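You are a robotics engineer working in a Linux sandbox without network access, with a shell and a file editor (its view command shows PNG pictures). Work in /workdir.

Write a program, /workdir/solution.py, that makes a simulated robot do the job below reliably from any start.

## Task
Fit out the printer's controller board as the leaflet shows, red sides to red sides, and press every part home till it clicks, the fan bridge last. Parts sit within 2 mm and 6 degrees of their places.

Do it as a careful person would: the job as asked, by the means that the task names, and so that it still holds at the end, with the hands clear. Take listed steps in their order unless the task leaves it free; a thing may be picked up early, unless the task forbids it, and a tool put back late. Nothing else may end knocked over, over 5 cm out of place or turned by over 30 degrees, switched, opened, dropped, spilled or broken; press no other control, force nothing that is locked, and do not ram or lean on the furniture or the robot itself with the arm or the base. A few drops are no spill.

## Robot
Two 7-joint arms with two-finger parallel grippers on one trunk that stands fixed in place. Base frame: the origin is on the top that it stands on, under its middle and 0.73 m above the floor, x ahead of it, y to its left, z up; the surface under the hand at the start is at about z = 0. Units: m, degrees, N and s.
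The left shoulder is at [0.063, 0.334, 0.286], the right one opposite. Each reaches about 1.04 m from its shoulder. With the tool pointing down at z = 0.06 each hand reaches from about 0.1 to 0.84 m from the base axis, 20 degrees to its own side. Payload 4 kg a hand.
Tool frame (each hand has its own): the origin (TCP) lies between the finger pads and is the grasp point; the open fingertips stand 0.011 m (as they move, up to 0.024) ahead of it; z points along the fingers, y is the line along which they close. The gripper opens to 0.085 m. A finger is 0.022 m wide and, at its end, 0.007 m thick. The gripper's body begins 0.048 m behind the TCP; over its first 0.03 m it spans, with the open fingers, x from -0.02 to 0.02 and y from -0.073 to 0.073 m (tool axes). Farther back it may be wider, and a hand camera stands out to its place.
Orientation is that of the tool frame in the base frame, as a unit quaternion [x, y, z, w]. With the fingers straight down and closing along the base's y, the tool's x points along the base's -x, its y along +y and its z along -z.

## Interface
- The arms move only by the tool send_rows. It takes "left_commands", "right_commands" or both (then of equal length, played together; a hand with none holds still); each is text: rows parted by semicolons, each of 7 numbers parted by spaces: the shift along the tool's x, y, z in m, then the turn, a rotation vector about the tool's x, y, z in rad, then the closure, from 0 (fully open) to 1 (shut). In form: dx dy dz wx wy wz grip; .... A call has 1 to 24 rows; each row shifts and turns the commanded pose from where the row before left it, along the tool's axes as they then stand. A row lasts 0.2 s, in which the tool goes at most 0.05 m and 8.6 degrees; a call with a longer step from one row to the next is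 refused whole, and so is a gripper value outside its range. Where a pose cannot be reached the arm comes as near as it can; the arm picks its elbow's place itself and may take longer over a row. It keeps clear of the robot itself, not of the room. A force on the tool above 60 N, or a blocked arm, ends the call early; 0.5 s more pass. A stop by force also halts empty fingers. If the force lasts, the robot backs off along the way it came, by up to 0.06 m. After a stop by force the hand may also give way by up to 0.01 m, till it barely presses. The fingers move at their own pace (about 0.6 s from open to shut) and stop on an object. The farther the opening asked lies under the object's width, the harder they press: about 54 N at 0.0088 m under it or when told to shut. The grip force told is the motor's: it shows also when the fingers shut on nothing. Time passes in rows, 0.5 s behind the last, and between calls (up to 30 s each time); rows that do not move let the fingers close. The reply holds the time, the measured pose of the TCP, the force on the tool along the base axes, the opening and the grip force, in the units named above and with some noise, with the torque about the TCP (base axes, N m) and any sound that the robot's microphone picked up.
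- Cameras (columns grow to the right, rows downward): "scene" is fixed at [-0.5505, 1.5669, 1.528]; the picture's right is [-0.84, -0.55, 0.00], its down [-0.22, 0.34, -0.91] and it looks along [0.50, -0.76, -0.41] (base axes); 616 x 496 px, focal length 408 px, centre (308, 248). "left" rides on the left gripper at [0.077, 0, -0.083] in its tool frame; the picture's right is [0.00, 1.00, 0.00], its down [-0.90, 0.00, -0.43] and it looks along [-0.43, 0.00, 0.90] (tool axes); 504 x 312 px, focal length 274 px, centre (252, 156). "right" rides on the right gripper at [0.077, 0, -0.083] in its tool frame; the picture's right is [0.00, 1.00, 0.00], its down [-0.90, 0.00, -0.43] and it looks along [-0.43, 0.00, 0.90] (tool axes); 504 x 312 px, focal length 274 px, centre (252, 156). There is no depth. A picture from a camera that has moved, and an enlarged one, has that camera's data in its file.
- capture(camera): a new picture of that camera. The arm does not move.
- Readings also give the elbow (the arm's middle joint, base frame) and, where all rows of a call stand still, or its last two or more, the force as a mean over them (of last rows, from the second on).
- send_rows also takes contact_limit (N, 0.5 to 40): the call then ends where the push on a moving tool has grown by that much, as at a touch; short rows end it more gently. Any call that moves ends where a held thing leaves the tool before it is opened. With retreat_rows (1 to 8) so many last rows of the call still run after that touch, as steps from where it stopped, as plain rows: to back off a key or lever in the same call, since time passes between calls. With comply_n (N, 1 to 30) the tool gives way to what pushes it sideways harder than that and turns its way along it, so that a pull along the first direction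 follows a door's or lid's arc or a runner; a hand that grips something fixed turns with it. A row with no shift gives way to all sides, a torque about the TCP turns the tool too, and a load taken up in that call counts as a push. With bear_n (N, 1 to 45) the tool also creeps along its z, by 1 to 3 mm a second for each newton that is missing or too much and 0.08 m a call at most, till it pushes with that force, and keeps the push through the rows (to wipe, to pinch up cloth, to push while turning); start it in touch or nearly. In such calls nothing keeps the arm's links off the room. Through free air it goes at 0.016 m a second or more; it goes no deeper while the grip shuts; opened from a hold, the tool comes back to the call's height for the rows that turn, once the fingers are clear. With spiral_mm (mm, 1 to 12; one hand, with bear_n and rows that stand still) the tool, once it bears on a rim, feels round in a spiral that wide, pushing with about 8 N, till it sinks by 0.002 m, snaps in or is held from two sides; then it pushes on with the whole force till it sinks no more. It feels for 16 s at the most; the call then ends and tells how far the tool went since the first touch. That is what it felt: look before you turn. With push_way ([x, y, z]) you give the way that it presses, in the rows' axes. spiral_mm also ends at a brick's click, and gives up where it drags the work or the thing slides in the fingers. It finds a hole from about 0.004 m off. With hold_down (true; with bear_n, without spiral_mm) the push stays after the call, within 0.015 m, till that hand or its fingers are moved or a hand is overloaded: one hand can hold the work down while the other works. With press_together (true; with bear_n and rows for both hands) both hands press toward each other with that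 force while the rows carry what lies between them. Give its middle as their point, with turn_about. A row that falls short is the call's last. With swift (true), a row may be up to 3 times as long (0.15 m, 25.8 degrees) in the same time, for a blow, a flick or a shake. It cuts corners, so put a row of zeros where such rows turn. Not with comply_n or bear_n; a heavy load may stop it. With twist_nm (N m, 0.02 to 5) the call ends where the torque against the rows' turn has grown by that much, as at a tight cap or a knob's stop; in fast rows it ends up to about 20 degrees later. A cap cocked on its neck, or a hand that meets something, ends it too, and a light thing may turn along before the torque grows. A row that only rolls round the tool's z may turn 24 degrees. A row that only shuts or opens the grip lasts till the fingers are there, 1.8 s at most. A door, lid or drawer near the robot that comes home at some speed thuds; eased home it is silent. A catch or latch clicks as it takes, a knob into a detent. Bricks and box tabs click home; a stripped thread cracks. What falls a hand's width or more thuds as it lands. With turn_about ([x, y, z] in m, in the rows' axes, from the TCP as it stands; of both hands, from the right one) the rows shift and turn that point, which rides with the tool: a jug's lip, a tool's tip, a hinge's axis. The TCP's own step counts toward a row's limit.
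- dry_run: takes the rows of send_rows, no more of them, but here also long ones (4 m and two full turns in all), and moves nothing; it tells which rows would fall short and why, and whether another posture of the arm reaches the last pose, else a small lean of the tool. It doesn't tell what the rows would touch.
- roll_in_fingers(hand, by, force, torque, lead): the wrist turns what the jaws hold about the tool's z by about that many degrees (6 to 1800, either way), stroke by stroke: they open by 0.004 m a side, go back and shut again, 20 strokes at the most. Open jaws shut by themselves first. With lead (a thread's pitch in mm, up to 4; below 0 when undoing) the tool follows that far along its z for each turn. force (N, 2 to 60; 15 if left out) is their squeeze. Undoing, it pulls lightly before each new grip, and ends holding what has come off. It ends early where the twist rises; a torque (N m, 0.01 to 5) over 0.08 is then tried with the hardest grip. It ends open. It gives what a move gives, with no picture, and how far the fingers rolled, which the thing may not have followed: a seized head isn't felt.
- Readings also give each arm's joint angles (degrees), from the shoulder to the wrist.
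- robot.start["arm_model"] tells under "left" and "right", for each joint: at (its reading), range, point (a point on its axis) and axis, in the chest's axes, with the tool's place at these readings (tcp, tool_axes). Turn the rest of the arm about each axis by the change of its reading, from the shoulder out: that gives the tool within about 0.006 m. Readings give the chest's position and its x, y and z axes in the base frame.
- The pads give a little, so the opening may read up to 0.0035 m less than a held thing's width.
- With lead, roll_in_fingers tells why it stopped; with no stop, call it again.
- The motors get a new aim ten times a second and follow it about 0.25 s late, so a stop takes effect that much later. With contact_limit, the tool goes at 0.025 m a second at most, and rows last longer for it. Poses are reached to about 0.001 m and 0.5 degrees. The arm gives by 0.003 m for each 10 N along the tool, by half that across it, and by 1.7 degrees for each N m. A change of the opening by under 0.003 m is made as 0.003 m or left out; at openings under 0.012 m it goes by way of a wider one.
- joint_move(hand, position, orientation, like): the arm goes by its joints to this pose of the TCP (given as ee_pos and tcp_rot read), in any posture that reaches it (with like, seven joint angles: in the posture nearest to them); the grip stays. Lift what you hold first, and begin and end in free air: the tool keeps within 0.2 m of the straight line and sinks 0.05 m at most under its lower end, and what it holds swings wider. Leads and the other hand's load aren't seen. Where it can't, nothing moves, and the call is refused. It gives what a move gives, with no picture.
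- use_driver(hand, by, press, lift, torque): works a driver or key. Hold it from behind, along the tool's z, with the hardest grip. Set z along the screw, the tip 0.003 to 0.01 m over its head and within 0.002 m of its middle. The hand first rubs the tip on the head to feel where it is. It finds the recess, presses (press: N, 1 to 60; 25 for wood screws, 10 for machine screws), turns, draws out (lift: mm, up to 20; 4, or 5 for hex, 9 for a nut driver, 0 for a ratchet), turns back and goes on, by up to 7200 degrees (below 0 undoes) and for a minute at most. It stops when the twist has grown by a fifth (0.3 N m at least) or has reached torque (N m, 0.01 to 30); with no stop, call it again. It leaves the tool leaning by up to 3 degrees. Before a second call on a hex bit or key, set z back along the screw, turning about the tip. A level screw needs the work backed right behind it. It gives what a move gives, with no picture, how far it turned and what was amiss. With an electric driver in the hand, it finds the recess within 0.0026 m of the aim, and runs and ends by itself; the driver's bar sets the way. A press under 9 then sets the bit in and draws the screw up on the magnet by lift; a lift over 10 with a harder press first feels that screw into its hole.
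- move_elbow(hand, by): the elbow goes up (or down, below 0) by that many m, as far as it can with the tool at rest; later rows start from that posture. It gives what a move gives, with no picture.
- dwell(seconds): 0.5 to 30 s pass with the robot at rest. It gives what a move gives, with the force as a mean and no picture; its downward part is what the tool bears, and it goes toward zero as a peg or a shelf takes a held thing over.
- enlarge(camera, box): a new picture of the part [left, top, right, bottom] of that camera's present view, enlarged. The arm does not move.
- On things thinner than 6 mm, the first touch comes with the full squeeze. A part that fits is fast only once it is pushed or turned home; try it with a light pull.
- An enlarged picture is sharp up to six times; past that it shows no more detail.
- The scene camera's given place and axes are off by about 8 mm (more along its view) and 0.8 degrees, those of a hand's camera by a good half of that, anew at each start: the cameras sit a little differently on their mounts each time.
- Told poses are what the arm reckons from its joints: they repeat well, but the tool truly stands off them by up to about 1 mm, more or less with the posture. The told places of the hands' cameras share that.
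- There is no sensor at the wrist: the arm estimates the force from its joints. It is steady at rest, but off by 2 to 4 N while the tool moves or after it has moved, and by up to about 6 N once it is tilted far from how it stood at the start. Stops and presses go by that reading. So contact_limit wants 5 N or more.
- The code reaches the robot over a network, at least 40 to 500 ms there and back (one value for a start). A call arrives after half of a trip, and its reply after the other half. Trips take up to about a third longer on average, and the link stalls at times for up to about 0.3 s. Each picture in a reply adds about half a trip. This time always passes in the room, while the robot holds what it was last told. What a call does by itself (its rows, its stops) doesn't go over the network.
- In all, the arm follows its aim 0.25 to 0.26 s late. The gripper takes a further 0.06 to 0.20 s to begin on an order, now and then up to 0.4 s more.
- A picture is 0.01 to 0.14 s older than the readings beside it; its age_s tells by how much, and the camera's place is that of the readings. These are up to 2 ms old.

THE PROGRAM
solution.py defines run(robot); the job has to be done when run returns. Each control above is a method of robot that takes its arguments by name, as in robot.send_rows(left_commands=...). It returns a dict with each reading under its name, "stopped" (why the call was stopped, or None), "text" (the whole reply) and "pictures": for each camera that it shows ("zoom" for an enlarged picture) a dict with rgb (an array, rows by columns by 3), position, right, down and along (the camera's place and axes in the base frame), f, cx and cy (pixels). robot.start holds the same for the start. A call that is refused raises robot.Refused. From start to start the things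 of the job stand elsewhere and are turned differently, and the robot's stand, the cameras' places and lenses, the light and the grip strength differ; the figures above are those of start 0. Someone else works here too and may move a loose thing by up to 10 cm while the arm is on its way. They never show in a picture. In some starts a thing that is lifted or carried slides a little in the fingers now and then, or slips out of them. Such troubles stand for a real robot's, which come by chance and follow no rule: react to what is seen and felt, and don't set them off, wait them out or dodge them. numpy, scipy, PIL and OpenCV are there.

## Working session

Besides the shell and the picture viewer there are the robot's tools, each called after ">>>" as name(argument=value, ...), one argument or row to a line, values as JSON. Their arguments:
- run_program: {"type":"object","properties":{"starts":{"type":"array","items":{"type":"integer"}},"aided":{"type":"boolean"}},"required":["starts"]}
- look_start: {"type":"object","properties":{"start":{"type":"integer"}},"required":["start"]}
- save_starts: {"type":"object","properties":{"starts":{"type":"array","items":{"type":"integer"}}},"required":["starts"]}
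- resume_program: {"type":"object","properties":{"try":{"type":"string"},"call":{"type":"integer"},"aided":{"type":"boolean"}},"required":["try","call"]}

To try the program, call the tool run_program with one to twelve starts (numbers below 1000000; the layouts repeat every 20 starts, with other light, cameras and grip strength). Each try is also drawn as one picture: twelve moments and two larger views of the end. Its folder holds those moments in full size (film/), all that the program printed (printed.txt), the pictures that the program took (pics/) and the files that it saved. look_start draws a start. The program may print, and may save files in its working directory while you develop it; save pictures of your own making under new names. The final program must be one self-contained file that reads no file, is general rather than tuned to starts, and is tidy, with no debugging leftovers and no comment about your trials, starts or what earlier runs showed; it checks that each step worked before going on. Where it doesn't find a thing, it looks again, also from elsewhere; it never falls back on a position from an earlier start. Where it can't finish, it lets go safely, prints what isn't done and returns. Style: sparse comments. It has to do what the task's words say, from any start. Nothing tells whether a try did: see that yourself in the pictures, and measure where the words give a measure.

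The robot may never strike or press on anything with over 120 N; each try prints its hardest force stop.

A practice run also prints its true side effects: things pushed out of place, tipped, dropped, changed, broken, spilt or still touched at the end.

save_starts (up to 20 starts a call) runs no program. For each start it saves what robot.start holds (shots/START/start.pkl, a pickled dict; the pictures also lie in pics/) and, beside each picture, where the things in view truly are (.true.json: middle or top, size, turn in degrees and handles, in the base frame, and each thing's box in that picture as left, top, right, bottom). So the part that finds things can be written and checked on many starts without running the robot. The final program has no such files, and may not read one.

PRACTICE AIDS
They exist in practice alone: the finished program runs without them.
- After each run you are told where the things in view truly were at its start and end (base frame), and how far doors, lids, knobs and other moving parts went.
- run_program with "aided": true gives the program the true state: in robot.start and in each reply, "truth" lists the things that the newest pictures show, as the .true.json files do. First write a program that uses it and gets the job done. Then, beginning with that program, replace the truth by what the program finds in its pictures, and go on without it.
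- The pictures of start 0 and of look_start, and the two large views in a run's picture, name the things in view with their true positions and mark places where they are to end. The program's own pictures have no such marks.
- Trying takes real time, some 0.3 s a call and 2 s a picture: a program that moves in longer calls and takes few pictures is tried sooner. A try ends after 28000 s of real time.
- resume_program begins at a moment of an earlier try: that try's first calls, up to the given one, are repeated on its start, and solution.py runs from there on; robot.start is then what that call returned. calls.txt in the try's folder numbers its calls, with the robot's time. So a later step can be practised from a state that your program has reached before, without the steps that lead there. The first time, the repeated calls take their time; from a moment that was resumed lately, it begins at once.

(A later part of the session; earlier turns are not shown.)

>>> run_program(
  starts=[0,1,2,3,4,5,6,7,8,9],
)

```text
start 0: the program ran to its end; ended at 199 s after 113 calls; force stops 0; side effects: none; picture: runs/017_start0/film.png
truly, at the start (base frame, m): blue motor driver middle [0.276, 0.426, 0.012], turned -137.0 degrees; blue motor driver middle [0.319, 0.285, 0.007], turned -169.0 degrees; red fuse middle [0.329, 0.118, 0.01], turned 119.0 degrees; grey relay middle [0.308, 0.061, 0.008], turned -91.0 degrees; memory stick middle [0.344, 0.379, 0.028], turned -92.0 degrees; fan bridge middle [0.384, 0.122, 0.022], turned -88.0 degrees; controller leaflet middle [0.529, 0.175, 0.133], turned -90.0 degrees; driver holder middle [0.289, 0.38, 0.008], turned -92.0 degrees; fuse holder middle [0.285, -0.015, 0.008], turned -90.0 degrees
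truly, at the end (base frame, m): blue motor driver middle [0.276, 0.426, 0.012], turned -137.0 degrees; blue motor driver middle [0.319, 0.285, 0.007], turned -169.0 degrees; blue motor driver middle [0.067, 0.215, 0.007], turned -86.0 degrees; red fuse middle [0.329, 0.118, 0.01], turned 119.0 degrees; blue fuse middle [0.177, 0.174, 0.002], turned -72.0 degrees; grey relay middle [0.308, 0.061, 0.008], turned -91.0 degrees; green terminal plug middle [0.125, 0.074, 0.007], turned 154.0 degrees; memory stick middle [0.344, 0.379, 0.028], turned -92.0 degrees; fan bridge middle [0.384, 0.122, 0.022], turned -88.0 degrees; fuse holder middle [0.285, -0.015, 0.008], turned -90.0 degrees; driver holder middle [0.289, 0.38, 0.008], turned -92.0 degrees; controller leaflet middle [0.529, 0.175, 0.133], turned -90.0 degrees; new drive gear middle [0.25, -0.255, 0.01], turned -90.0 degrees; black thumb nut middle [0.28, -0.366, 0.083], turned -90.0 degrees
10 True

start 1: the program did not end by itself; ended at 173 s after 65 calls; force stops 0; side effects: none; picture: runs/017_start1/film.png
truly, at the start (base frame, m): blue motor driver middle [0.062, 0.238, 0.007], turned 116.0 degrees; blue motor driver middle [0.235, 0.167, 0.007], turned 31.0 degrees; blue motor driver middle [0.353, 0.032, 0.007], turned 138.0 degrees; gold motor driver middle [0.378, 0.265, 0.007], turned -146.0 degrees; blue fuse middle [0.122, -0.001, 0.002], turned 115.0 degrees; grey relay middle [0.393, -0.268, 0.008], turned -93.0 degrees; green terminal plug middle [0.21, -0.349, 0.007], turned 8.0 degrees; memory stick middle [0.38, 0.135, 0.028], turned -92.0 degrees; fan bridge middle [0.288, -0.081, 0.022], turned -139.0 degrees; controller leaflet middle [0.522, -0.015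, 0.133], turned -91.0 degrees; driver holder middle [0.325, 0.138, 0.008], turned -92.0 degrees; fuse holder middle [0.285, -0.215, 0.008], turned -90.0 degrees; gearbox leaflet middle [0.731, -0.005, 0.133], turned 90.0 degrees; extruder leaflet middle [0.528, -0.605, 0.133], turned -90.0 degrees; black thumb nut middle [0.28, -0.566, 0.083], turned -90.0 degrees; feed knob middle [0.28, -0.605, 0.087], turned -90.0 degrees
truly, at the end (base frame, m): blue motor driver middle [0.062, 0.238, 0.007], turned 116.0 degrees; blue motor driver middle [0.235, 0.167, 0.007], turned 31.0 degrees; blue motor driver middle [0.353, 0.032, 0.007], turned 138.0 degrees; gold motor driver middle [0.378, 0.265, 0.007], turned -146.0 degrees; red fuse middle [0.285, -0.32, 0.002], turned 43.0 degrees; blue fuse middle [0.122, -0.001, 0.002], turned 115.0 degrees; grey relay middle [0.393, -0.268, 0.008], turned -93.0 degrees; green terminal plug middle [0.21, -0.349, 0.007], turned 8.0 degrees; memory stick middle [0.38, 0.135, 0.028], turned -92.0 degrees; fan bridge middle [0.288, -0.081, 0.022], turned -139.0 degrees; fuse holder middle [0.285, -0.215, 0.008], turned -90.0 degrees; feed knob middle [0.28, -0.605, 0.087], turned -90.0 degrees; black thumb nut middle [0.28, -0.566, 0.083], turned -90.0 degrees; controller leaflet middle [0.522, -0.015, 0.133], turned -91.0 degrees; driver holder middle [0.325, 0.138, 0.008], turned -92.0 degrees; extruder cover middle [0.28, -0.605, 0.072], turned -90.0 degrees

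start 2: the program ran to its end; ended at 210 s after 111 calls; force stops 0; side effects: none; picture: runs/017_start2/film.png
truly, at the start (base frame, m): blue motor driver middle [0.397, 0.259, 0.007], turned -35.0 degrees; gold motor driver middle [0.335, 0.251, 0.007], turned 121.0 degrees; green terminal plug middle [0.384, 0.334, 0.007], turned 128.0 degrees; memory stick middle [0.284, 0.391, 0.028], turned -90.0 degrees; fan bridge middle [0.076, 0.158, 0.022], turned -52.0 degrees; controller leaflet middle [0.522, 0.161, 0.133], turned -90.0 degrees; fuse holder middle [0.285, -0.015, 0.008], turned -90.0 degrees; driver holder middle [0.229, 0.391, 0.008], turned -90.0 degrees; gearbox leaflet middle [0.731, 0.195, 0.133], turned 90.0 degrees
truly, at the end (base frame, m): blue motor driver middle [0.397, 0.259, 0.007], turned -35.0 degrees; blue motor driver middle [0.231, 0.035, 0.011], turned -80.0 degrees; blue motor driver middle [0.161, 0.388, 0.012], turned 74.0 degrees; gold motor driver middle [0.335, 0.251, 0.007], turned 121.0 degrees; red fuse middle [0.159, 0.011, 0.002], turned 25.0 degrees; blue fuse middle [0.209, 0.194, 0.016], turned 60.0 degrees; grey relay middle [0.165, 0.148, 0.008], turned -3.0 degrees; green terminal plug middle [0.384, 0.334, 0.007], turned 128.0 degrees; memory stick middle [0.284, 0.391, 0.028], turned -90.0 degrees; fan bridge middle [0.076, 0.158, 0.022], turned -52.0 degrees; fuse holder middle [0.285, -0.015, 0.008], turned -90.0 degrees; driver holder middle [0.229, 0.391, 0.008], turned -90.0 degrees; controller leaflet middle [0.522, 0.161, 0.133], turned -90.0 degrees; new drive gear middle [0.25, -0.255, 0.01], turned -90.0 degrees; black thumb nut middle [0.28, -0.366, 0.083], turned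 -90.0 degrees
10 True

start 3: the program ran to its end; ended at 267 s after 119 calls; force stops 0; side effects: none; picture: runs/017_start3/film.png
truly, at the start (base frame, m): blue motor driver middle [0.111, -0.056, 0.007], turned -135.0 degrees; blue motor driver middle [0.153, 0.152, 0.007], turned -102.0 degrees; blue motor driver middle [0.375, -0.146, 0.007], turned -77.0 degrees; gold motor driver middle [0.196, 0.247, 0.007], turned -50.0 degrees; grey relay middle [0.049, -0.174, 0.008], turned -71.0 degrees; green terminal plug middle [0.18, -0.131, 0.007], turned 11.0 degrees; memory stick middle [0.34, 0.165, 0.028], turned -90.0 degrees; fan bridge middle [0.363, 0.023, 0.022], turned -82.0 degrees; controller leaflet middle [0.529, -0.025, 0.133], turned -90.0 degrees; fuse holder middle [0.285, -0.215, 0.008], turned -90.0 degrees; driver holder middle [0.285, 0.165, 0.008], turned -90.0 degrees; gearbox leaflet middle [0.731, -0.005, 0.133], turned 90.0 degrees; new drive gear middle [0.25, -0.455, 0.01], turned -90.0 degrees
truly, at the end (base frame, m): blue motor driver middle [0.111, -0.056, 0.007], turned -135.0 degrees; blue motor driver middle [0.153, 0.152, 0.007], turned -102.0 degrees; blue motor driver middle [0.375, -0.146, 0.007], turned -77.0 degrees; gold motor driver middle [0.196, 0.247, 0.007], turned -50.0 degrees; red fuse middle [0.159, 0.108, 0.002], turned -162.0 degrees; blue fuse middle [0.212, -0.002, 0.014], turned 98.0 degrees; grey relay middle [0.049, -0.174, 0.008], turned -71.0 degrees; green terminal plug middle [0.18, -0.131, 0.007], turned 11.0 degrees; memory stick middle [0.34, 0.165, 0.028], turned -90.0 degrees; fan bridge middle [0.363, 0.023, 0.022], turned -82.0 degrees; fuse holder middle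 [0.285, -0.215, 0.008], turned -90.0 degrees; controller leaflet middle [0.529, -0.025, 0.133], turned -90.0 degrees; new drive gear middle [0.25, -0.455, 0.01], turned -90.0 degrees; black thumb nut middle [0.28, -0.566, 0.083], turned -90.0 degrees
9 False

start 4: the program did not end by itself; ended at 179 s after 66 calls; force stops 0; side effects: none; picture: runs/017_start4/film.png
truly, at the start (base frame, m): blue motor driver middle [0.316, 0.38, 0.007], turned 137.0 degrees; red fuse middle [0.288, -0.012, 0.009], turned 0.0 degrees; blue fuse middle [0.317, -0.017, 0.002], turned 19.0 degrees; memory stick middle [0.341, 0.243, 0.028], turned -99.0 degrees; fan bridge middle [0.367, 0.06, 0.022], turned -93.0 degrees; controller leaflet middle [0.518, 0.078, 0.133], turned -90.0 degrees; fuse holder middle [0.285, -0.115, 0.008], turned -90.0 degrees; driver holder middle [0.286, 0.251, 0.008], turned -99.0 degrees; gearbox leaflet middle [0.731, 0.095, 0.133], turned 90.0 degrees
truly, at the end (base frame, m): blue motor driver middle [0.316, 0.38, 0.007], turned 137.0 degrees; red fuse middle [0.288, -0.012, 0.009], turned 0.0 degrees; blue fuse middle [0.317, -0.017, 0.002], turned 19.0 degrees; fan bridge middle [0.367, 0.06, 0.022], turned -93.0 degrees; fuse holder middle [0.285, -0.115, 0.008], turned -90.0 degrees; controller leaflet middle [0.518, 0.078, 0.133], turned -90.0 degrees; feed knob middle [0.28, -0.505, 0.087], turned -90.0 degrees; driver holder middle [0.286, 0.251, 0.008], turned -99.0 degrees; extruder cover middle [0.28, -0.505, 0.072], turned -90.0 degrees; black thumb nut middle [0.28, -0.466, 0.083], turned -90.0 degrees; extruder leaflet middle [0.528, -0.505, 0.133], turned -90.0 degrees; red scrap tray middle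 [0.3, -0.695, 0.012], turned -90.0 degrees; new drive gear middle [0.25, -0.355, 0.01], turned -90.0 degrees

start 5: the program ran to its end; ended at 256 s after 113 calls; force stops 0; side effects: none; picture: runs/017_start5/film.png
truly, at the start (base frame, m): blue motor driver middle [0.204, 0.265, 0.012], turned 89.0 degrees; blue motor driver middle [0.068, 0.082, 0.007], turned -115.0 degrees; blue fuse middle [0.292, -0.165, 0.007], turned 32.0 degrees; grey relay middle [0.157, -0.218, 0.008], turned -170.0 degrees; green terminal plug middle [0.135, -0.093, 0.007], turned -142.0 degrees; memory stick middle [0.316, 0.329, 0.028], turned -71.0 degrees; fan bridge middle [0.352, 0.023, 0.022], turned 49.0 degrees; controller leaflet middle [0.529, 0.075, 0.133], turned -90.0 degrees; fuse holder middle [0.301, -0.134, 0.008], turned -72.0 degrees; driver holder middle [0.265, 0.311, 0.008], turned -71.0 degrees
truly, at the end (base frame, m): blue motor driver middle [0.204, 0.265, 0.012], turned 89.0 degrees; blue motor driver middle [0.175, 0.1, 0.007], turned 25.0 degrees; blue motor driver middle [0.068, 0.082, 0.007], turned -115.0 degrees; gold motor driver middle [0.203, -0.061, 0.007], turned -24.0 degrees; red fuse middle [0.156, 0.024, 0.002], turned -114.0 degrees; blue fuse middle [0.292, -0.165, 0.007], turned 32.0 degrees; grey relay middle [0.157, -0.218, 0.008], turned -170.0 degrees; green terminal plug middle [0.135, -0.093, 0.007], turned -142.0 degrees; fan bridge middle [0.352, 0.023, 0.022], turned 49.0 degrees; fuse holder middle [0.301, -0.134, 0.008], turned -72.0 degrees; controller leaflet middle [0.529, 0.075, 0.133], turned -90.0 degrees; driver holder middle [0.265, 0.311, 0.008], turned -71.0 degrees; new drive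 gear middle [0.25, -0.355, 0.01], turned -90.0 degrees; black thumb nut middle [0.28, -0.466, 0.083], turned -90.0 degrees
10 True

start 6: the program ran to its end; ended at 242 s after 114 calls; force stops 0; side effects: none; picture: runs/017_start6/film.png
truly, at the start (base frame, m): blue motor driver middle [0.103, 0.215, 0.007], turned -114.0 degrees; blue motor driver middle [0.152, 0.11, 0.007], turned -50.0 degrees; grey relay middle [0.285, -0.219, 0.008], turned -106.0 degrees; green terminal plug middle [0.165, -0.047, 0.007], turned 3.0 degrees; fan bridge middle [0.337, 0.117, 0.022], turned 103.0 degrees; controller leaflet middle [0.501, 0.045, 0.133], turned -87.0 degrees; fuse holder middle [0.285, -0.115, 0.008], turned -90.0 degrees; gearbox leaflet middle [0.731, 0.095, 0.133], turned 90.0 degrees; driver holder middle [0.285, 0.265, 0.008], turned -90.0 degrees
truly, at the end (base frame, m): blue motor driver middle [0.196, 0.163, 0.012], turned -102.0 degrees; blue motor driver middle [0.103, 0.215, 0.007], turned -114.0 degrees; blue motor driver middle [0.152, 0.11, 0.007], turned -50.0 degrees; gold motor driver middle [0.25, 0.199, 0.011], turned -159.0 degrees; red fuse middle [0.184, -0.115, 0.002], turned 102.0 degrees; blue fuse middle [0.11, 0.046, 0.002], turned -158.0 degrees; grey relay middle [0.285, -0.219, 0.008], turned -106.0 degrees; green terminal plug middle [0.165, -0.047, 0.007], turned 3.0 degrees; memory stick middle [0.34, 0.265, 0.028], turned -90.0 degrees; fan bridge middle [0.337, 0.117, 0.022], turned 103.0 degrees; fuse holder middle [0.285, -0.115, 0.008], turned -90.0 degrees; controller leaflet middle [0.501, 0.045, 0.133], turned -87.0 degrees; new drive gear middle [0.25, -0.355, 0.01], turned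 -90.0 degrees; black thumb nut middle [0.28, -0.466, 0.083], turned -90.0 degrees
10 True

start 7: the program ran to its end; ended at 224 s after 111 calls; force stops 0; side effects: none; picture: runs/017_start7/film.png
truly, at the start (base frame, m): blue fuse middle [0.395, -0.203, 0.002], turned -19.0 degrees; grey relay middle [0.382, -0.13, 0.008], turned -100.0 degrees; fan bridge middle [0.369, 0.001, 0.022], turned -102.0 degrees; controller leaflet middle [0.529, -0.025, 0.133], turned -90.0 degrees; fuse holder middle [0.285, -0.215, 0.008], turned -90.0 degrees; gearbox leaflet middle [0.731, -0.005, 0.133], turned 90.0 degrees; driver holder middle [0.285, 0.165, 0.008], turned -90.0 degrees
truly, at the end (base frame, m): blue motor driver middle [0.281, 0.102, 0.007], turned 42.0 degrees; red fuse middle [0.285, -0.299, 0.002], turned 25.0 degrees; blue fuse middle [0.395, -0.203, 0.002], turned -19.0 degrees; grey relay middle [0.382, -0.13, 0.008], turned -100.0 degrees; green terminal plug middle [0.098, -0.168, 0.007], turned -101.0 degrees; memory stick middle [0.34, 0.165, 0.028], turned -90.0 degrees; fan bridge middle [0.369, 0.001, 0.022], turned -102.0 degrees; fuse holder middle [0.285, -0.215, 0.008], turned -90.0 degrees; controller leaflet middle [0.529, -0.025, 0.133], turned -90.0 degrees; new drive gear middle [0.25, -0.455, 0.01], turned -90.0 degrees; black thumb nut middle [0.28, -0.566, 0.083], turned -90.0 degrees
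10 True

start 8: the program did not end by itself; ended at 161 s after 69 calls; force stops 0; side effects: none; picture: runs/017_start8/film.png
truly, at the start (base frame, m): blue motor driver middle [0.086, 0.197, 0.007], turned -109.0 degrees; gold motor driver middle [0.306, 0.538, 0.007], turned 3.0 degrees; red fuse middle [0.317, 0.412, 0.002], turned 8.0 degrees; grey relay middle [0.102, 0.112, 0.008], turned 9.0 degrees; green terminal plug middle [0.288, 0.08, 0.012], turned 171.0 degrees; fan bridge middle [0.377, 0.213, 0.022], turned 103.0 degrees; fuse holder middle [0.283, 0.05, 0.008], turned -93.0 degrees; controller leaflet middle [0.529, 0.225, 0.133], turned -90.0 degrees; driver holder middle [0.202, 0.434, 0.008], turned -119.0 degrees; black thumb nut middle [0.28, -0.316, 0.083], turned -90.0 degrees; gearbox leaflet middle [0.731, 0.245, 0.133], turned 90.0 degrees
truly, at the end (base frame, m): blue motor driver middle [0.086, 0.197, 0.007], turned -109.0 degrees; gold motor driver middle [0.306, 0.538, 0.007], turned 3.0 degrees; red fuse middle [0.317, 0.412, 0.002], turned 8.0 degrees; grey relay middle [0.102, 0.112, 0.008], turned 9.0 degrees; green terminal plug middle [0.288, 0.08, 0.012], turned 171.0 degrees; fan bridge middle [0.377, 0.213, 0.022], turned 103.0 degrees; fuse holder middle [0.283, 0.05, 0.008], turned -93.0 degrees; controller leaflet middle [0.529, 0.225, 0.133], turned -90.0 degrees; driver holder middle [0.202, 0.434, 0.008], turned -119.0 degrees; red scrap tray middle [0.3, -0.545, 0.012], turned -90.0 degrees; feed knob middle [0.28, -0.355, 0.087], turned -90.0 degrees; extruder cover middle [0.28, -0.355, 0.072], turned -90.0 degrees; black thumb nut middle [0.28, -0.316, 0.083], turned -90.0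 degrees; extruder leaflet middle [0.529, -0.355, 0.133], turned -90.0 degrees; gearbox leaflet middle [0.731, 0.245, 0.133], turned 90.0 degrees

start 9: the program ran to its end; ended at 259 s after 121 calls; force stops 0; side effects: none; picture: runs/017_start9/film.png
truly, at the start (base frame, m): blue motor driver middle [0.313, 0.373, 0.007], turned 85.0 degrees; blue motor driver middle [0.43, 0.482, 0.007], turned -35.0 degrees; blue fuse middle [0.33, 0.128, 0.002], turned 48.0 degrees; green terminal plug middle [0.387, 0.16, 0.007], turned -163.0 degrees; memory stick middle [0.314, 0.434, 0.028], turned -95.0 degrees; fan bridge middle [0.379, 0.293, 0.022], turned -91.0 degrees; controller leaflet middle [0.519, 0.174, 0.133], turned -91.0 degrees; driver holder middle [0.259, 0.438, 0.008], turned -95.0 degrees; fuse holder middle [0.285, 0.035, 0.008], turned -90.0 degrees
truly, at the end (base frame, m): blue motor driver middle [0.313, 0.373, 0.007], turned 85.0 degrees; blue motor driver middle [0.43, 0.482, 0.007], turned -35.0 degrees; blue motor driver middle [0.287, 0.396, 0.012], turned 129.0 degrees; gold motor driver middle [0.155, 0.335, 0.007], turned 85.0 degrees; red fuse middle [0.163, 0.153, 0.002], turned -4.0 degrees; blue fuse middle [0.33, 0.128, 0.002], turned 48.0 degrees; grey relay middle [0.186, 0.245, 0.008], turned -135.0 degrees; green terminal plug middle [0.387, 0.16, 0.007], turned -163.0 degrees; memory stick middle [0.314, 0.434, 0.028], turned -95.0 degrees; fan bridge middle [0.379, 0.293, 0.022], turned -91.0 degrees; driver holder middle [0.259, 0.438, 0.008], turned -95.0 degrees; fuse holder middle [0.285, 0.035, 0.008], turned -90.0 degrees; controller leaflet middle [0.519, 0.174, 0.133], turned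 -91.0 degrees; new drive gear middle [0.25, -0.205, 0.01], turned -90.0 degrees; black thumb nut middle [0.28, -0.316, 0.083], turned -90.0 degrees
9 False
```

>>> run_program(
  starts=[10,11,12,13,14,15,16,17,18,19],
)

```text
start 10: the program did not end by itself; ended at 158 s after 65 calls; force stops 0; side effects: none; picture: runs/018_start10/film.png
truly, at the start (base frame, m): blue motor driver middle [0.282, 0.218, 0.008], turned 116.0 degrees; blue motor driver middle [0.169, -0.058, 0.007], turned -29.0 degrees; blue motor driver middle [0.074, 0.19, 0.007], turned 78.0 degrees; gold motor driver middle [0.115, 0.067, 0.007], turned 112.0 degrees; red fuse middle [0.086, 0.086, 0.002], turned -40.0 degrees; grey relay middle [0.079, -0.09, 0.008], turned 66.0 degrees; green terminal plug middle [0.296, -0.327, 0.007], turned -111.0 degrees; memory stick middle [0.352, 0.162, 0.028], turned -89.0 degrees; fan bridge middle [0.28, -0.114, 0.022], turned -152.0 degrees; controller leaflet middle [0.486, -0.053, 0.133], turned -90.0 degrees; driver holder middle [0.297, 0.161, 0.008], turned -89.0 degrees; gearbox leaflet middle [0.731, -0.005, 0.133], turned 90.0 degrees; fuse holder middle [0.261, -0.265, 0.008], turned -91.0 degrees
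truly, at the end (base frame, m): blue motor driver middle [0.282, 0.218, 0.008], turned 116.0 degrees; blue motor driver middle [0.169, -0.058, 0.007], turned -29.0 degrees; blue motor driver middle [0.074, 0.19, 0.007], turned 78.0 degrees; gold motor driver middle [0.115, 0.067, 0.007], turned 112.0 degrees; red fuse middle [0.086, 0.086, 0.002], turned -40.0 degrees; blue fuse middle [0.246, 0.083, 0.01], turned -166.0 degrees; grey relay middle [0.079, -0.09, 0.008], turned 66.0 degrees; green terminal plug middle [0.296, -0.327, 0.007], turned -111.0 degrees; memory stick middle [0.352, 0.162, 0.028], turned -89.0 degrees; fan bridge middle [0.28, -0.114, 0.022], turned -152.0 degrees; controller leaflet middle [0.486, -0.053, 0.133], turned -90.0 degrees; fuse holder middle [0.261, -0.265, 0.008], turned -91.0 degrees; feed knob middle [0.28, -0.605, 0.087], turned -90.0 degrees; black thumb nut middle [0.28, -0.566, 0.083], turned -90.0 degrees; extruder cover middle [0.28, -0.605, 0.072], turned -90.0 degrees; driver holder middle [0.297, 0.161, 0.008], turned -89.0 degrees

start 11: the program ran to its end; ended at 208 s after 118 calls; force stops 0; side effects: none; picture: runs/018_start11/film.png
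truly, at the start (base frame, m): blue motor driver middle [0.149, 0.082, 0.011], turned -164.0 degrees; blue motor driver middle [0.135, 0.064, 0.011], turned 44.0 degrees; blue motor driver middle [0.271, 0.136, 0.007], turned 25.0 degrees; gold motor driver middle [0.342, 0.132, 0.007], turned -128.0 degrees; red fuse middle [0.162, -0.036, 0.002], turned 143.0 degrees; blue fuse middle [0.37, -0.301, 0.002], turned 0.0 degrees; grey relay middle [0.402, 0.073, 0.008], turned 139.0 degrees; green terminal plug middle [0.305, -0.137, 0.007], turned -13.0 degrees; memory stick middle [0.24, 0.212, 0.028], turned -81.0 degrees; fan bridge middle [0.377, -0.046, 0.022], turned -77.0 degrees; controller leaflet middle [0.529, -0.025, 0.133], turned -90.0 degrees; fuse holder middle [0.285, -0.215, 0.008], turned -90.0 degrees; driver holder middle [0.186, 0.203, 0.008], turned -81.0 degrees; gearbox leaflet middle [0.731, -0.005, 0.133], turned 90.0 degrees
truly, at the end (base frame, m): blue motor driver middle [0.149, 0.082, 0.011], turned -164.0 degrees; blue motor driver middle [0.135, 0.064, 0.011], turned 44.0 degrees; blue motor driver middle [0.271, 0.136, 0.007], turned 25.0 degrees; gold motor driver middle [0.342, 0.132, 0.007], turned -128.0 degrees; red fuse middle [0.162, -0.036, 0.002], turned 143.0 degrees; blue fuse middle [0.37, -0.301, 0.002], turned 0.0 degrees; grey relay middle [0.402, 0.073, 0.008], turned 139.0 degrees; green terminal plug middle [0.305, -0.137, 0.007], turned -13.0 degrees; memory stick middle [0.24, 0.212, 0.028], turned -81.0 degrees; fan bridge middle [0.377, -0.046, 0.022], turned -77.0 degrees; fuse holder middle [0.285, -0.215, 0.008], turned -90.0 degrees; controller leaflet middle [0.529, -0.025, 0.133], turned -90.0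 degrees; new drive gear middle [0.25, -0.455, 0.01], turned -90.0 degrees; black thumb nut middle [0.28, -0.566, 0.083], turned -90.0 degrees
10 True

start 12: the program ran to its end; ended at 235 s after 119 calls; force stops 0; side effects: none; picture: runs/018_start12/film.png
truly, at the start (base frame, m): blue motor driver middle [0.119, 0.154, 0.007], turned 75.0 degrees; blue motor driver middle [0.347, 0.343, 0.007], turned 161.0 degrees; blue motor driver middle [0.184, 0.188, 0.007], turned 170.0 degrees; gold motor driver middle [0.327, 0.045, 0.012], turned -141.0 degrees; red fuse middle [0.064, 0.114, 0.002], turned 75.0 degrees; blue fuse middle [0.141, -0.163, 0.002], turned -83.0 degrees; grey relay middle [0.387, -0.044, 0.008], turned 161.0 degrees; green terminal plug middle [0.318, 0.196, 0.007], turned 94.0 degrees; memory stick middle [0.31, 0.281, 0.028], turned -89.0 degrees; fan bridge middle [0.38, 0.075, 0.022], turned -90.0 degrees; controller leaflet middle [0.521, 0.059, 0.133], turned -92.0 degrees; fuse holder middle [0.285, -0.115, 0.008], turned -90.0 degrees; driver holder middle [0.256, 0.28, 0.008], turned -89.0 degrees; gearbox leaflet middle [0.731, 0.095, 0.133], turned 90.0 degrees
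truly, at the end (base frame, m): blue motor driver middle [0.119, 0.154, 0.007], turned 75.0 degrees; blue motor driver middle [0.347, 0.343, 0.007], turned 161.0 degrees; blue motor driver middle [0.184, 0.188, 0.007], turned 170.0 degrees; gold motor driver middle [0.327, 0.045, 0.012], turned -141.0 degrees; red fuse middle [0.064, 0.114, 0.002], turned 75.0 degrees; blue fuse middle [0.141, -0.163, 0.002], turned -83.0 degrees; grey relay middle [0.387, -0.044, 0.008], turned 161.0 degrees; green terminal plug middle [0.318, 0.196, 0.007], turned 94.0 degrees; memory stick middle [0.31, 0.281, 0.028], turned -89.0 degrees; fan bridge middle [0.38, 0.075, 0.022], turned -90.0 degrees; fuse holder middle [0.285, -0.115, 0.008], turned -90.0 degrees; controller leaflet middle [0.521, 0.059, 0.133], turned -92.0 degrees; new drive gear middle [0.25, -0.355, 0.01], turned -90.0 degrees; driver holder middle [0.256, 0.28, 0.008], turned -89.0 degrees; black thumb nut middle [0.28, -0.466, 0.083], turned -90.0 degrees
10 True

start 13: the program ran to its end; ended at 226 s after 116 calls; force stops 0; side effects: none; picture: runs/018_start13/film.png
truly, at the start (base frame, m): blue motor driver middle [0.358, 0.133, 0.007], turned -134.0 degrees; blue motor driver middle [0.183, 0.303, 0.007], turned 57.0 degrees; blue motor driver middle [0.26, 0.106, 0.023], turned 48.0 degrees; gold motor driver middle [0.084, 0.136, 0.007], turned -143.0 degrees; red fuse middle [0.337, -0.272, 0.002], turned -118.0 degrees; blue fuse middle [0.187, 0.154, 0.002], turned 49.0 degrees; grey relay middle [0.166, -0.05, 0.013], turned -114.0 degrees; green terminal plug middle [0.158, 0.061, 0.007], turned 16.0 degrees; memory stick middle [0.35, 0.258, 0.028], turned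 -93.0 degrees; fan bridge middle [0.367, 0.042, 0.022], turned -84.0 degrees; controller leaflet middle [0.529, 0.075, 0.133], turned -90.0 degrees; driver holder middle [0.295, 0.261, 0.008], turned -93.0 degrees; gearbox leaflet middle [0.731, 0.095, 0.133], turned 90.0 degrees; fuse holder middle [0.158, -0.085, 0.008], turned -100.0 degrees; new drive gear middle [0.25, -0.355, 0.01], turned -90.0 degrees
truly, at the end (base frame, m): blue motor driver middle [0.358, 0.133, 0.007], turned -134.0 degrees; blue motor driver middle [0.183, 0.303, 0.007], turned 57.0 degrees; blue motor driver middle [0.26, 0.106, 0.023], turned 48.0 degrees; gold motor driver middle [0.084, 0.136, 0.007], turned -143.0 degrees; red fuse middle [0.337, -0.272, 0.002], turned -118.0 degrees; blue fuse middle [0.187, 0.154, 0.002], turned 49.0 degrees; grey relay middle [0.166, -0.05, 0.013], turned -114.0 degrees; green terminal plug middle [0.158, 0.061, 0.007], turned 16.0 degrees; memory stick middle [0.35, 0.258, 0.028], turned -93.0 degrees; fan bridge middle [0.367, 0.042, 0.022], turned -84.0 degrees; fuse holder middle [0.158, -0.085, 0.008], turned -100.0 degrees; controller leaflet middle [0.529, 0.075, 0.133], turned -90.0 degrees; new drive gear middle [0.25, -0.355, 0.01], turned -90.0 degrees; black thumb nut middle [0.28, -0.466, 0.083], turned -90.0 degrees
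10 True

start 14: the program ran to its end; ended at 218 s after 109 calls; force stops 0; side effects: none; picture: runs/018_start14/film.png
truly, at the start (base frame, m): blue motor driver middle [0.121, -0.154, 0.007], turned 86.0 degrees; blue motor driver middle [0.392, 0.266, 0.007], turned 128.0 degrees; blue motor driver middle [0.386, -0.069, 0.007], turned -43.0 degrees; gold motor driver middle [0.273, 0.156, 0.012], turned -34.0 degrees; red fuse middle [0.379, -0.21, 0.002], turned -39.0 degrees; blue fuse middle [0.158, -0.011, 0.002], turned -136.0 degrees; grey relay middle [0.229, -0.223, 0.013], turned -152.0 degrees; green terminal plug middle [0.377, -0.329, 0.007], turned 159.0 degrees; memory stick middle [0.366, 0.163, 0.028], turned -86.0 degrees; fan bridge middle [0.104, 0.163, 0.022], turned 123.0 degrees; controller leaflet middle [0.518, -0.019, 0.133], turned -89.0 degrees; gearbox leaflet middle [0.731, -0.005, 0.133], turned 90.0 degrees; black thumb nut middle [0.28, -0.566, 0.083], turned -90.0 degrees; new drive gear middle [0.25, -0.455, 0.01], turned -90.0 degrees; extruder leaflet middle [0.528, -0.605, 0.133], turned -90.0 degrees; extruder cover middle [0.28, -0.605, 0.072], turned -90.0 degrees
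truly, at the end (base frame, m): blue motor driver middle [0.121, -0.154, 0.007], turned 86.0 degrees; blue motor driver middle [0.392, 0.266, 0.007], turned 128.0 degrees; blue motor driver middle [0.386, -0.069, 0.007], turned -43.0 degrees; gold motor driver middle [0.273, 0.156, 0.012], turned -34.0 degrees; red fuse middle [0.379, -0.21, 0.002], turned -39.0 degrees; blue fuse middle [0.158, -0.011, 0.002], turned -136.0 degrees; grey relay middle [0.229, -0.223, 0.013], turned -152.0 degrees; green terminal plug middle [0.377, -0.329, 0.007], turned 159.0 degrees; memory stick middle [0.366, 0.163, 0.028], turned -86.0 degrees; fan bridge middle [0.104, 0.163, 0.022], turned 123.0 degrees; fuse holder middle [0.266, -0.208, 0.008], turned -76.0 degrees; controller leaflet middle [0.518, -0.019, 0.133], turned -89.0 degrees; new drive gear middle [0.25, -0.455, 0.01], turned -90.0 degrees; black thumb nut middle [0.28, -0.566, 0.083], turned -90.0 degrees
10 True

start 15: the program ran to its end; ended at 239 s after 117 calls; force stops 0; side effects: none; picture: runs/018_start15/film.png
truly, at the start (base frame, m): blue motor driver middle [0.15, 0.128, 0.007], turned -72.0 degrees; blue motor driver middle [0.324, 0.392, 0.007], turned -106.0 degrees; blue motor driver middle [0.402, 0.321, 0.007], turned 14.0 degrees; gold motor driver middle [0.38, 0.083, 0.007], turned 29.0 degrees; red fuse middle [0.152, -0.024, 0.002], turned 38.0 degrees; blue fuse middle [0.104, -0.056, 0.002], turned -34.0 degrees; grey relay middle [0.139, 0.263, 0.008], turned -159.0 degrees; green terminal plug middle [0.147, 0.211, 0.007], turned -21.0 degrees; memory stick middle [0.266, 0.371, 0.028], turned -106.0 degrees; fan bridge middle [0.38, 0.175, 0.022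], turned -90.0 degrees; fuse holder middle [0.285, -0.015, 0.008], turned -90.0 degrees; controller leaflet middle [0.515, 0.214, 0.133], turned -89.0 degrees; driver holder middle [0.213, 0.386, 0.008], turned -106.0 degrees; new drive gear middle [0.25, -0.255, 0.01], turned -90.0 degrees
truly, at the end (base frame, m): blue motor driver middle [0.15, 0.128, 0.007], turned -72.0 degrees; blue motor driver middle [0.324, 0.392, 0.007], turned -106.0 degrees; blue motor driver middle [0.402, 0.321, 0.007], turned 14.0 degrees; gold motor driver middle [0.38, 0.083, 0.007], turned 29.0 degrees; red fuse middle [0.152, -0.024, 0.002], turned 38.0 degrees; blue fuse middle [0.104, -0.056, 0.002], turned -34.0 degrees; grey relay middle [0.139, 0.263, 0.008], turned -159.0 degrees; green terminal plug middle [0.147, 0.211, 0.007], turned -21.0 degrees; memory stick middle [0.266, 0.371, 0.028], turned -106.0 degrees; fan bridge middle [0.38, 0.175, 0.022], turned -90.0 degrees; fuse holder middle [0.285, -0.015, 0.008], turned -90.0 degrees; driver holder middle [0.213, 0.386, 0.008], turned -106.0 degrees; new drive gear middle [0.25, -0.255, 0.01], turned -90.0 degrees; controller leaflet middle [0.515, 0.214, 0.133], turned -89.0 degrees; black thumb nut middle [0.28, -0.366, 0.083], turned -90.0 degrees
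10 True

start 16: the program ran to its end; ended at 218 s after 112 calls; force stops 0; side effects: none; picture: runs/018_start16/film.png
truly, at the start (base frame, m): blue motor driver middle [0.334, 0.223, 0.011], turned -20.0 degrees; grey relay middle [0.342, 0.135, 0.013], turned -7.0 degrees; green terminal plug middle [0.399, 0.049, 0.012], turned -177.0 degrees; fan bridge middle [0.378, 0.26, 0.022], turned -86.0 degrees; fuse holder middle [0.328, 0.084, 0.008], turned -84.0 degrees; controller leaflet middle [0.529, 0.275, 0.133], turned -90.0 degrees; driver holder middle [0.274, 0.483, 0.008], turned -84.0 degrees; gearbox leaflet middle [0.731, 0.295, 0.133], turned 90.0 degrees; extruder cover middle [0.28, -0.305, 0.072], turned -90.0 degrees; extruder leaflet middle [0.529, -0.305, 0.133], turned -90.0 degrees
truly, at the end (base frame, m): blue motor driver middle [0.334, 0.223, 0.011], turned -20.0 degrees; blue motor driver middle [0.124, 0.26, 0.007], turned 10.0 degrees; gold motor driver middle [0.191, 0.36, 0.007], turned -8.0 degrees; red fuse middle [0.126, 0.085, 0.002], turned -20.0 degrees; blue fuse middle [0.181, 0.305, 0.002], turned -95.0 degrees; grey relay middle [0.342, 0.135, 0.013], turned -7.0 degrees; green terminal plug middle [0.399, 0.049, 0.012], turned -177.0 degrees; memory stick middle [0.329, 0.489, 0.028], turned -84.0 degrees; fan bridge middle [0.378, 0.26, 0.022], turned -86.0 degrees; driver holder middle [0.274, 0.483, 0.008], turned -84.0 degrees; fuse holder middle [0.328, 0.084, 0.008], turned -84.0 degrees; controller leaflet middle [0.529, 0.275, 0.133], turned -90.0 degrees; new drive gear middle [0.25, -0.155, 0.01], turned -90.0 degrees; black thumb nut middle [0.28, -0.266, 0.083], turned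 -90.0 degrees
10 True

start 17: the program did not end by itself; ended at 139 s after 65 calls; force stops 0; side effects: none; picture: runs/018_start17/film.png
truly, at the start (base frame, m): blue motor driver middle [0.282, 0.277, 0.007], turned 87.0 degrees; blue motor driver middle [0.173, 0.155, 0.007], turned -83.0 degrees; blue motor driver middle [0.135, 0.058, 0.007], turned -25.0 degrees; gold motor driver middle [0.141, 0.107, 0.007], turned 101.0 degrees; red fuse middle [0.405, -0.157, 0.002], turned -12.0 degrees; blue fuse middle [0.161, -0.075, 0.002], turned 2.0 degrees; grey relay middle [0.369, 0.037, 0.008], turned -89.0 degrees; green terminal plug middle [0.108, -0.014, 0.007], turned 22.0 degrees; memory stick middle [0.346, 0.152, 0.028], turned -94.0 degrees; fan bridge middle [0.299, -0.096, 0.022], turned 35.0 degrees; controller leaflet middle [0.529, -0.025, 0.133], turned -90.0 degrees; driver holder middle [0.291, 0.155, 0.008], turned -94.0 degrees; fuse holder middle [0.285, -0.215, 0.008], turned -90.0 degrees
truly, at the end (base frame, m): blue motor driver middle [0.282, 0.277, 0.007], turned 87.0 degrees; blue motor driver middle [0.173, 0.155, 0.007], turned -83.0 degrees; blue motor driver middle [0.135, 0.058, 0.007], turned -25.0 degrees; gold motor driver middle [0.141, 0.107, 0.007], turned 101.0 degrees; blue fuse middle [0.161, -0.075, 0.002], turned 2.0 degrees; grey relay middle [0.369, 0.037, 0.008], turned -89.0 degrees; green terminal plug middle [0.108, -0.014, 0.007], turned 22.0 degrees; memory stick middle [0.346, 0.152, 0.028], turned -94.0 degrees; fan bridge middle [0.299, -0.096, 0.022], turned 35.0 degrees; fuse holder middle [0.285, -0.215, 0.008], turned -90.0 degrees; feed knob middle [0.28,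 -0.605, 0.087], turned -90.0 degrees; black thumb nut middle [0.28, -0.566, 0.083], turned -90.0 degrees; controller leaflet middle [0.529, -0.025, 0.133], turned -90.0 degrees; extruder cover middle [0.28, -0.605, 0.072], turned -90.0 degrees; driver holder middle [0.291, 0.155, 0.008], turned -94.0 degrees; extruder leaflet middle [0.528, -0.605, 0.133], turned -90.0 degrees

start 18: the program ran to its end; ended at 244 s after 126 calls; force stops 0; side effects: none; picture: runs/018_start18/film.png
truly, at the start (base frame, m): blue motor driver middle [0.281, 0.066, 0.012], turned -106.0 degrees; blue motor driver middle [0.257, 0.289, 0.007], turned -147.0 degrees; gold motor driver middle [0.041, 0.117, 0.007], turned -106.0 degrees; red fuse middle [0.274, -0.301, 0.002], turned 20.0 degrees; grey relay middle [0.364, 0.011, 0.008], turned 60.0 degrees; green terminal plug middle [0.362, -0.053, 0.007], turned 131.0 degrees; memory stick middle [0.361, 0.191, 0.028], turned -84.0 degrees; fan bridge middle [0.144, -0.009, 0.022], turned 78.0 degrees; controller leaflet middle [0.503, 0.01, 0.133], turned -92.0 degrees; driver holder middle [0.306, 0.185, 0.008], turned -84.0 degrees; gearbox leaflet middle [0.731, -0.005, 0.133], turned 90.0 degrees; fuse holder middle [0.285, -0.215, 0.008], turned -90.0 degrees
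truly, at the end (base frame, m): blue motor driver middle [0.281, 0.066, 0.012], turned -106.0 degrees; blue motor driver middle [0.257, 0.289, 0.007], turned -147.0 degrees; gold motor driver middle [0.041, 0.117, 0.007], turned -106.0 degrees; red fuse middle [0.274, -0.301, 0.002], turned 20.0 degrees; blue fuse middle [0.247, -0.029, 0.014], turned -129.0 degrees; grey relay middle [0.364, 0.011, 0.008], turned 60.0 degrees; green terminal plug middle [0.362, -0.053, 0.007], turned 131.0 degrees; memory stick middle [0.361, 0.191, 0.028], turned -84.0 degrees; fan bridge middle [0.144, -0.009, 0.022], turned 78.0 degrees; fuse holder middle [0.285, -0.215, 0.008], turned -90.0 degrees; controller leaflet middle [0.503, 0.01, 0.133], turned -92.0 degrees; new drive gear middle [0.25, -0.455, 0.01], turned -90.0 degrees; black thumb nut middle [0.28, -0.566, 0.083], turned -90.0 degrees
10 True

start 19: the program ran to its end; ended at 253 s after 118 calls; force stops 0; side effects: none; picture: runs/018_start19/film.png
truly, at the start (base frame, m): blue motor driver middle [0.266, 0.251, 0.007], turned -101.0 degrees; blue motor driver middle [0.414, 0.18, 0.007], turned 4.0 degrees; blue motor driver middle [0.119, 0.069, 0.007], turned -58.0 degrees; gold motor driver middle [0.148, 0.12, 0.007], turned 117.0 degrees; blue fuse middle [0.399, -0.102, 0.002], turned 119.0 degrees; grey relay middle [0.33, -0.304, 0.008], turned 13.0 degrees; green terminal plug middle [0.182, -0.298, 0.012], turned 18.0 degrees; memory stick middle [0.323, 0.17, 0.028], turned -85.0 degrees; fan bridge middle [0.373, 0.005, 0.022], turned -74.0 degrees; controller leaflet middle [0.529, -0.025, 0.133], turned -90.0 degrees; driver holder middle [0.268, 0.166, 0.008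], turned -85.0 degrees; fuse holder middle [0.198, -0.258, 0.008], turned -83.0 degrees; gearbox leaflet middle [0.731, -0.005, 0.133], turned 90.0 degrees
truly, at the end (base frame, m): blue motor driver middle [0.266, 0.251, 0.007], turned -101.0 degrees; blue motor driver middle [0.414, 0.18, 0.007], turned 4.0 degrees; blue motor driver middle [0.119, 0.069, 0.007], turned -58.0 degrees; gold motor driver middle [0.148, 0.12, 0.007], turned 117.0 degrees; red fuse middle [0.268, -0.093, 0.014], turned 16.0 degrees; blue fuse middle [0.399, -0.102, 0.002], turned 119.0 degrees; grey relay middle [0.33, -0.304, 0.008], turned 13.0 degrees; green terminal plug middle [0.182, -0.298, 0.012], turned 18.0 degrees; memory stick middle [0.323, 0.17, 0.028], turned -85.0 degrees; fan bridge middle [0.373, 0.005, 0.022], turned -74.0 degrees; fuse holder middle [0.198, -0.258, 0.008], turned -83.0 degrees; controller leaflet middle [0.529, -0.025, 0.133], turned -90.0 degrees; new drive gear middle [0.25, -0.455, 0.01], turned -90.0 degrees; black thumb nut middle [0.28, -0.566, 0.083], turned -90.0 degrees
10 True
```

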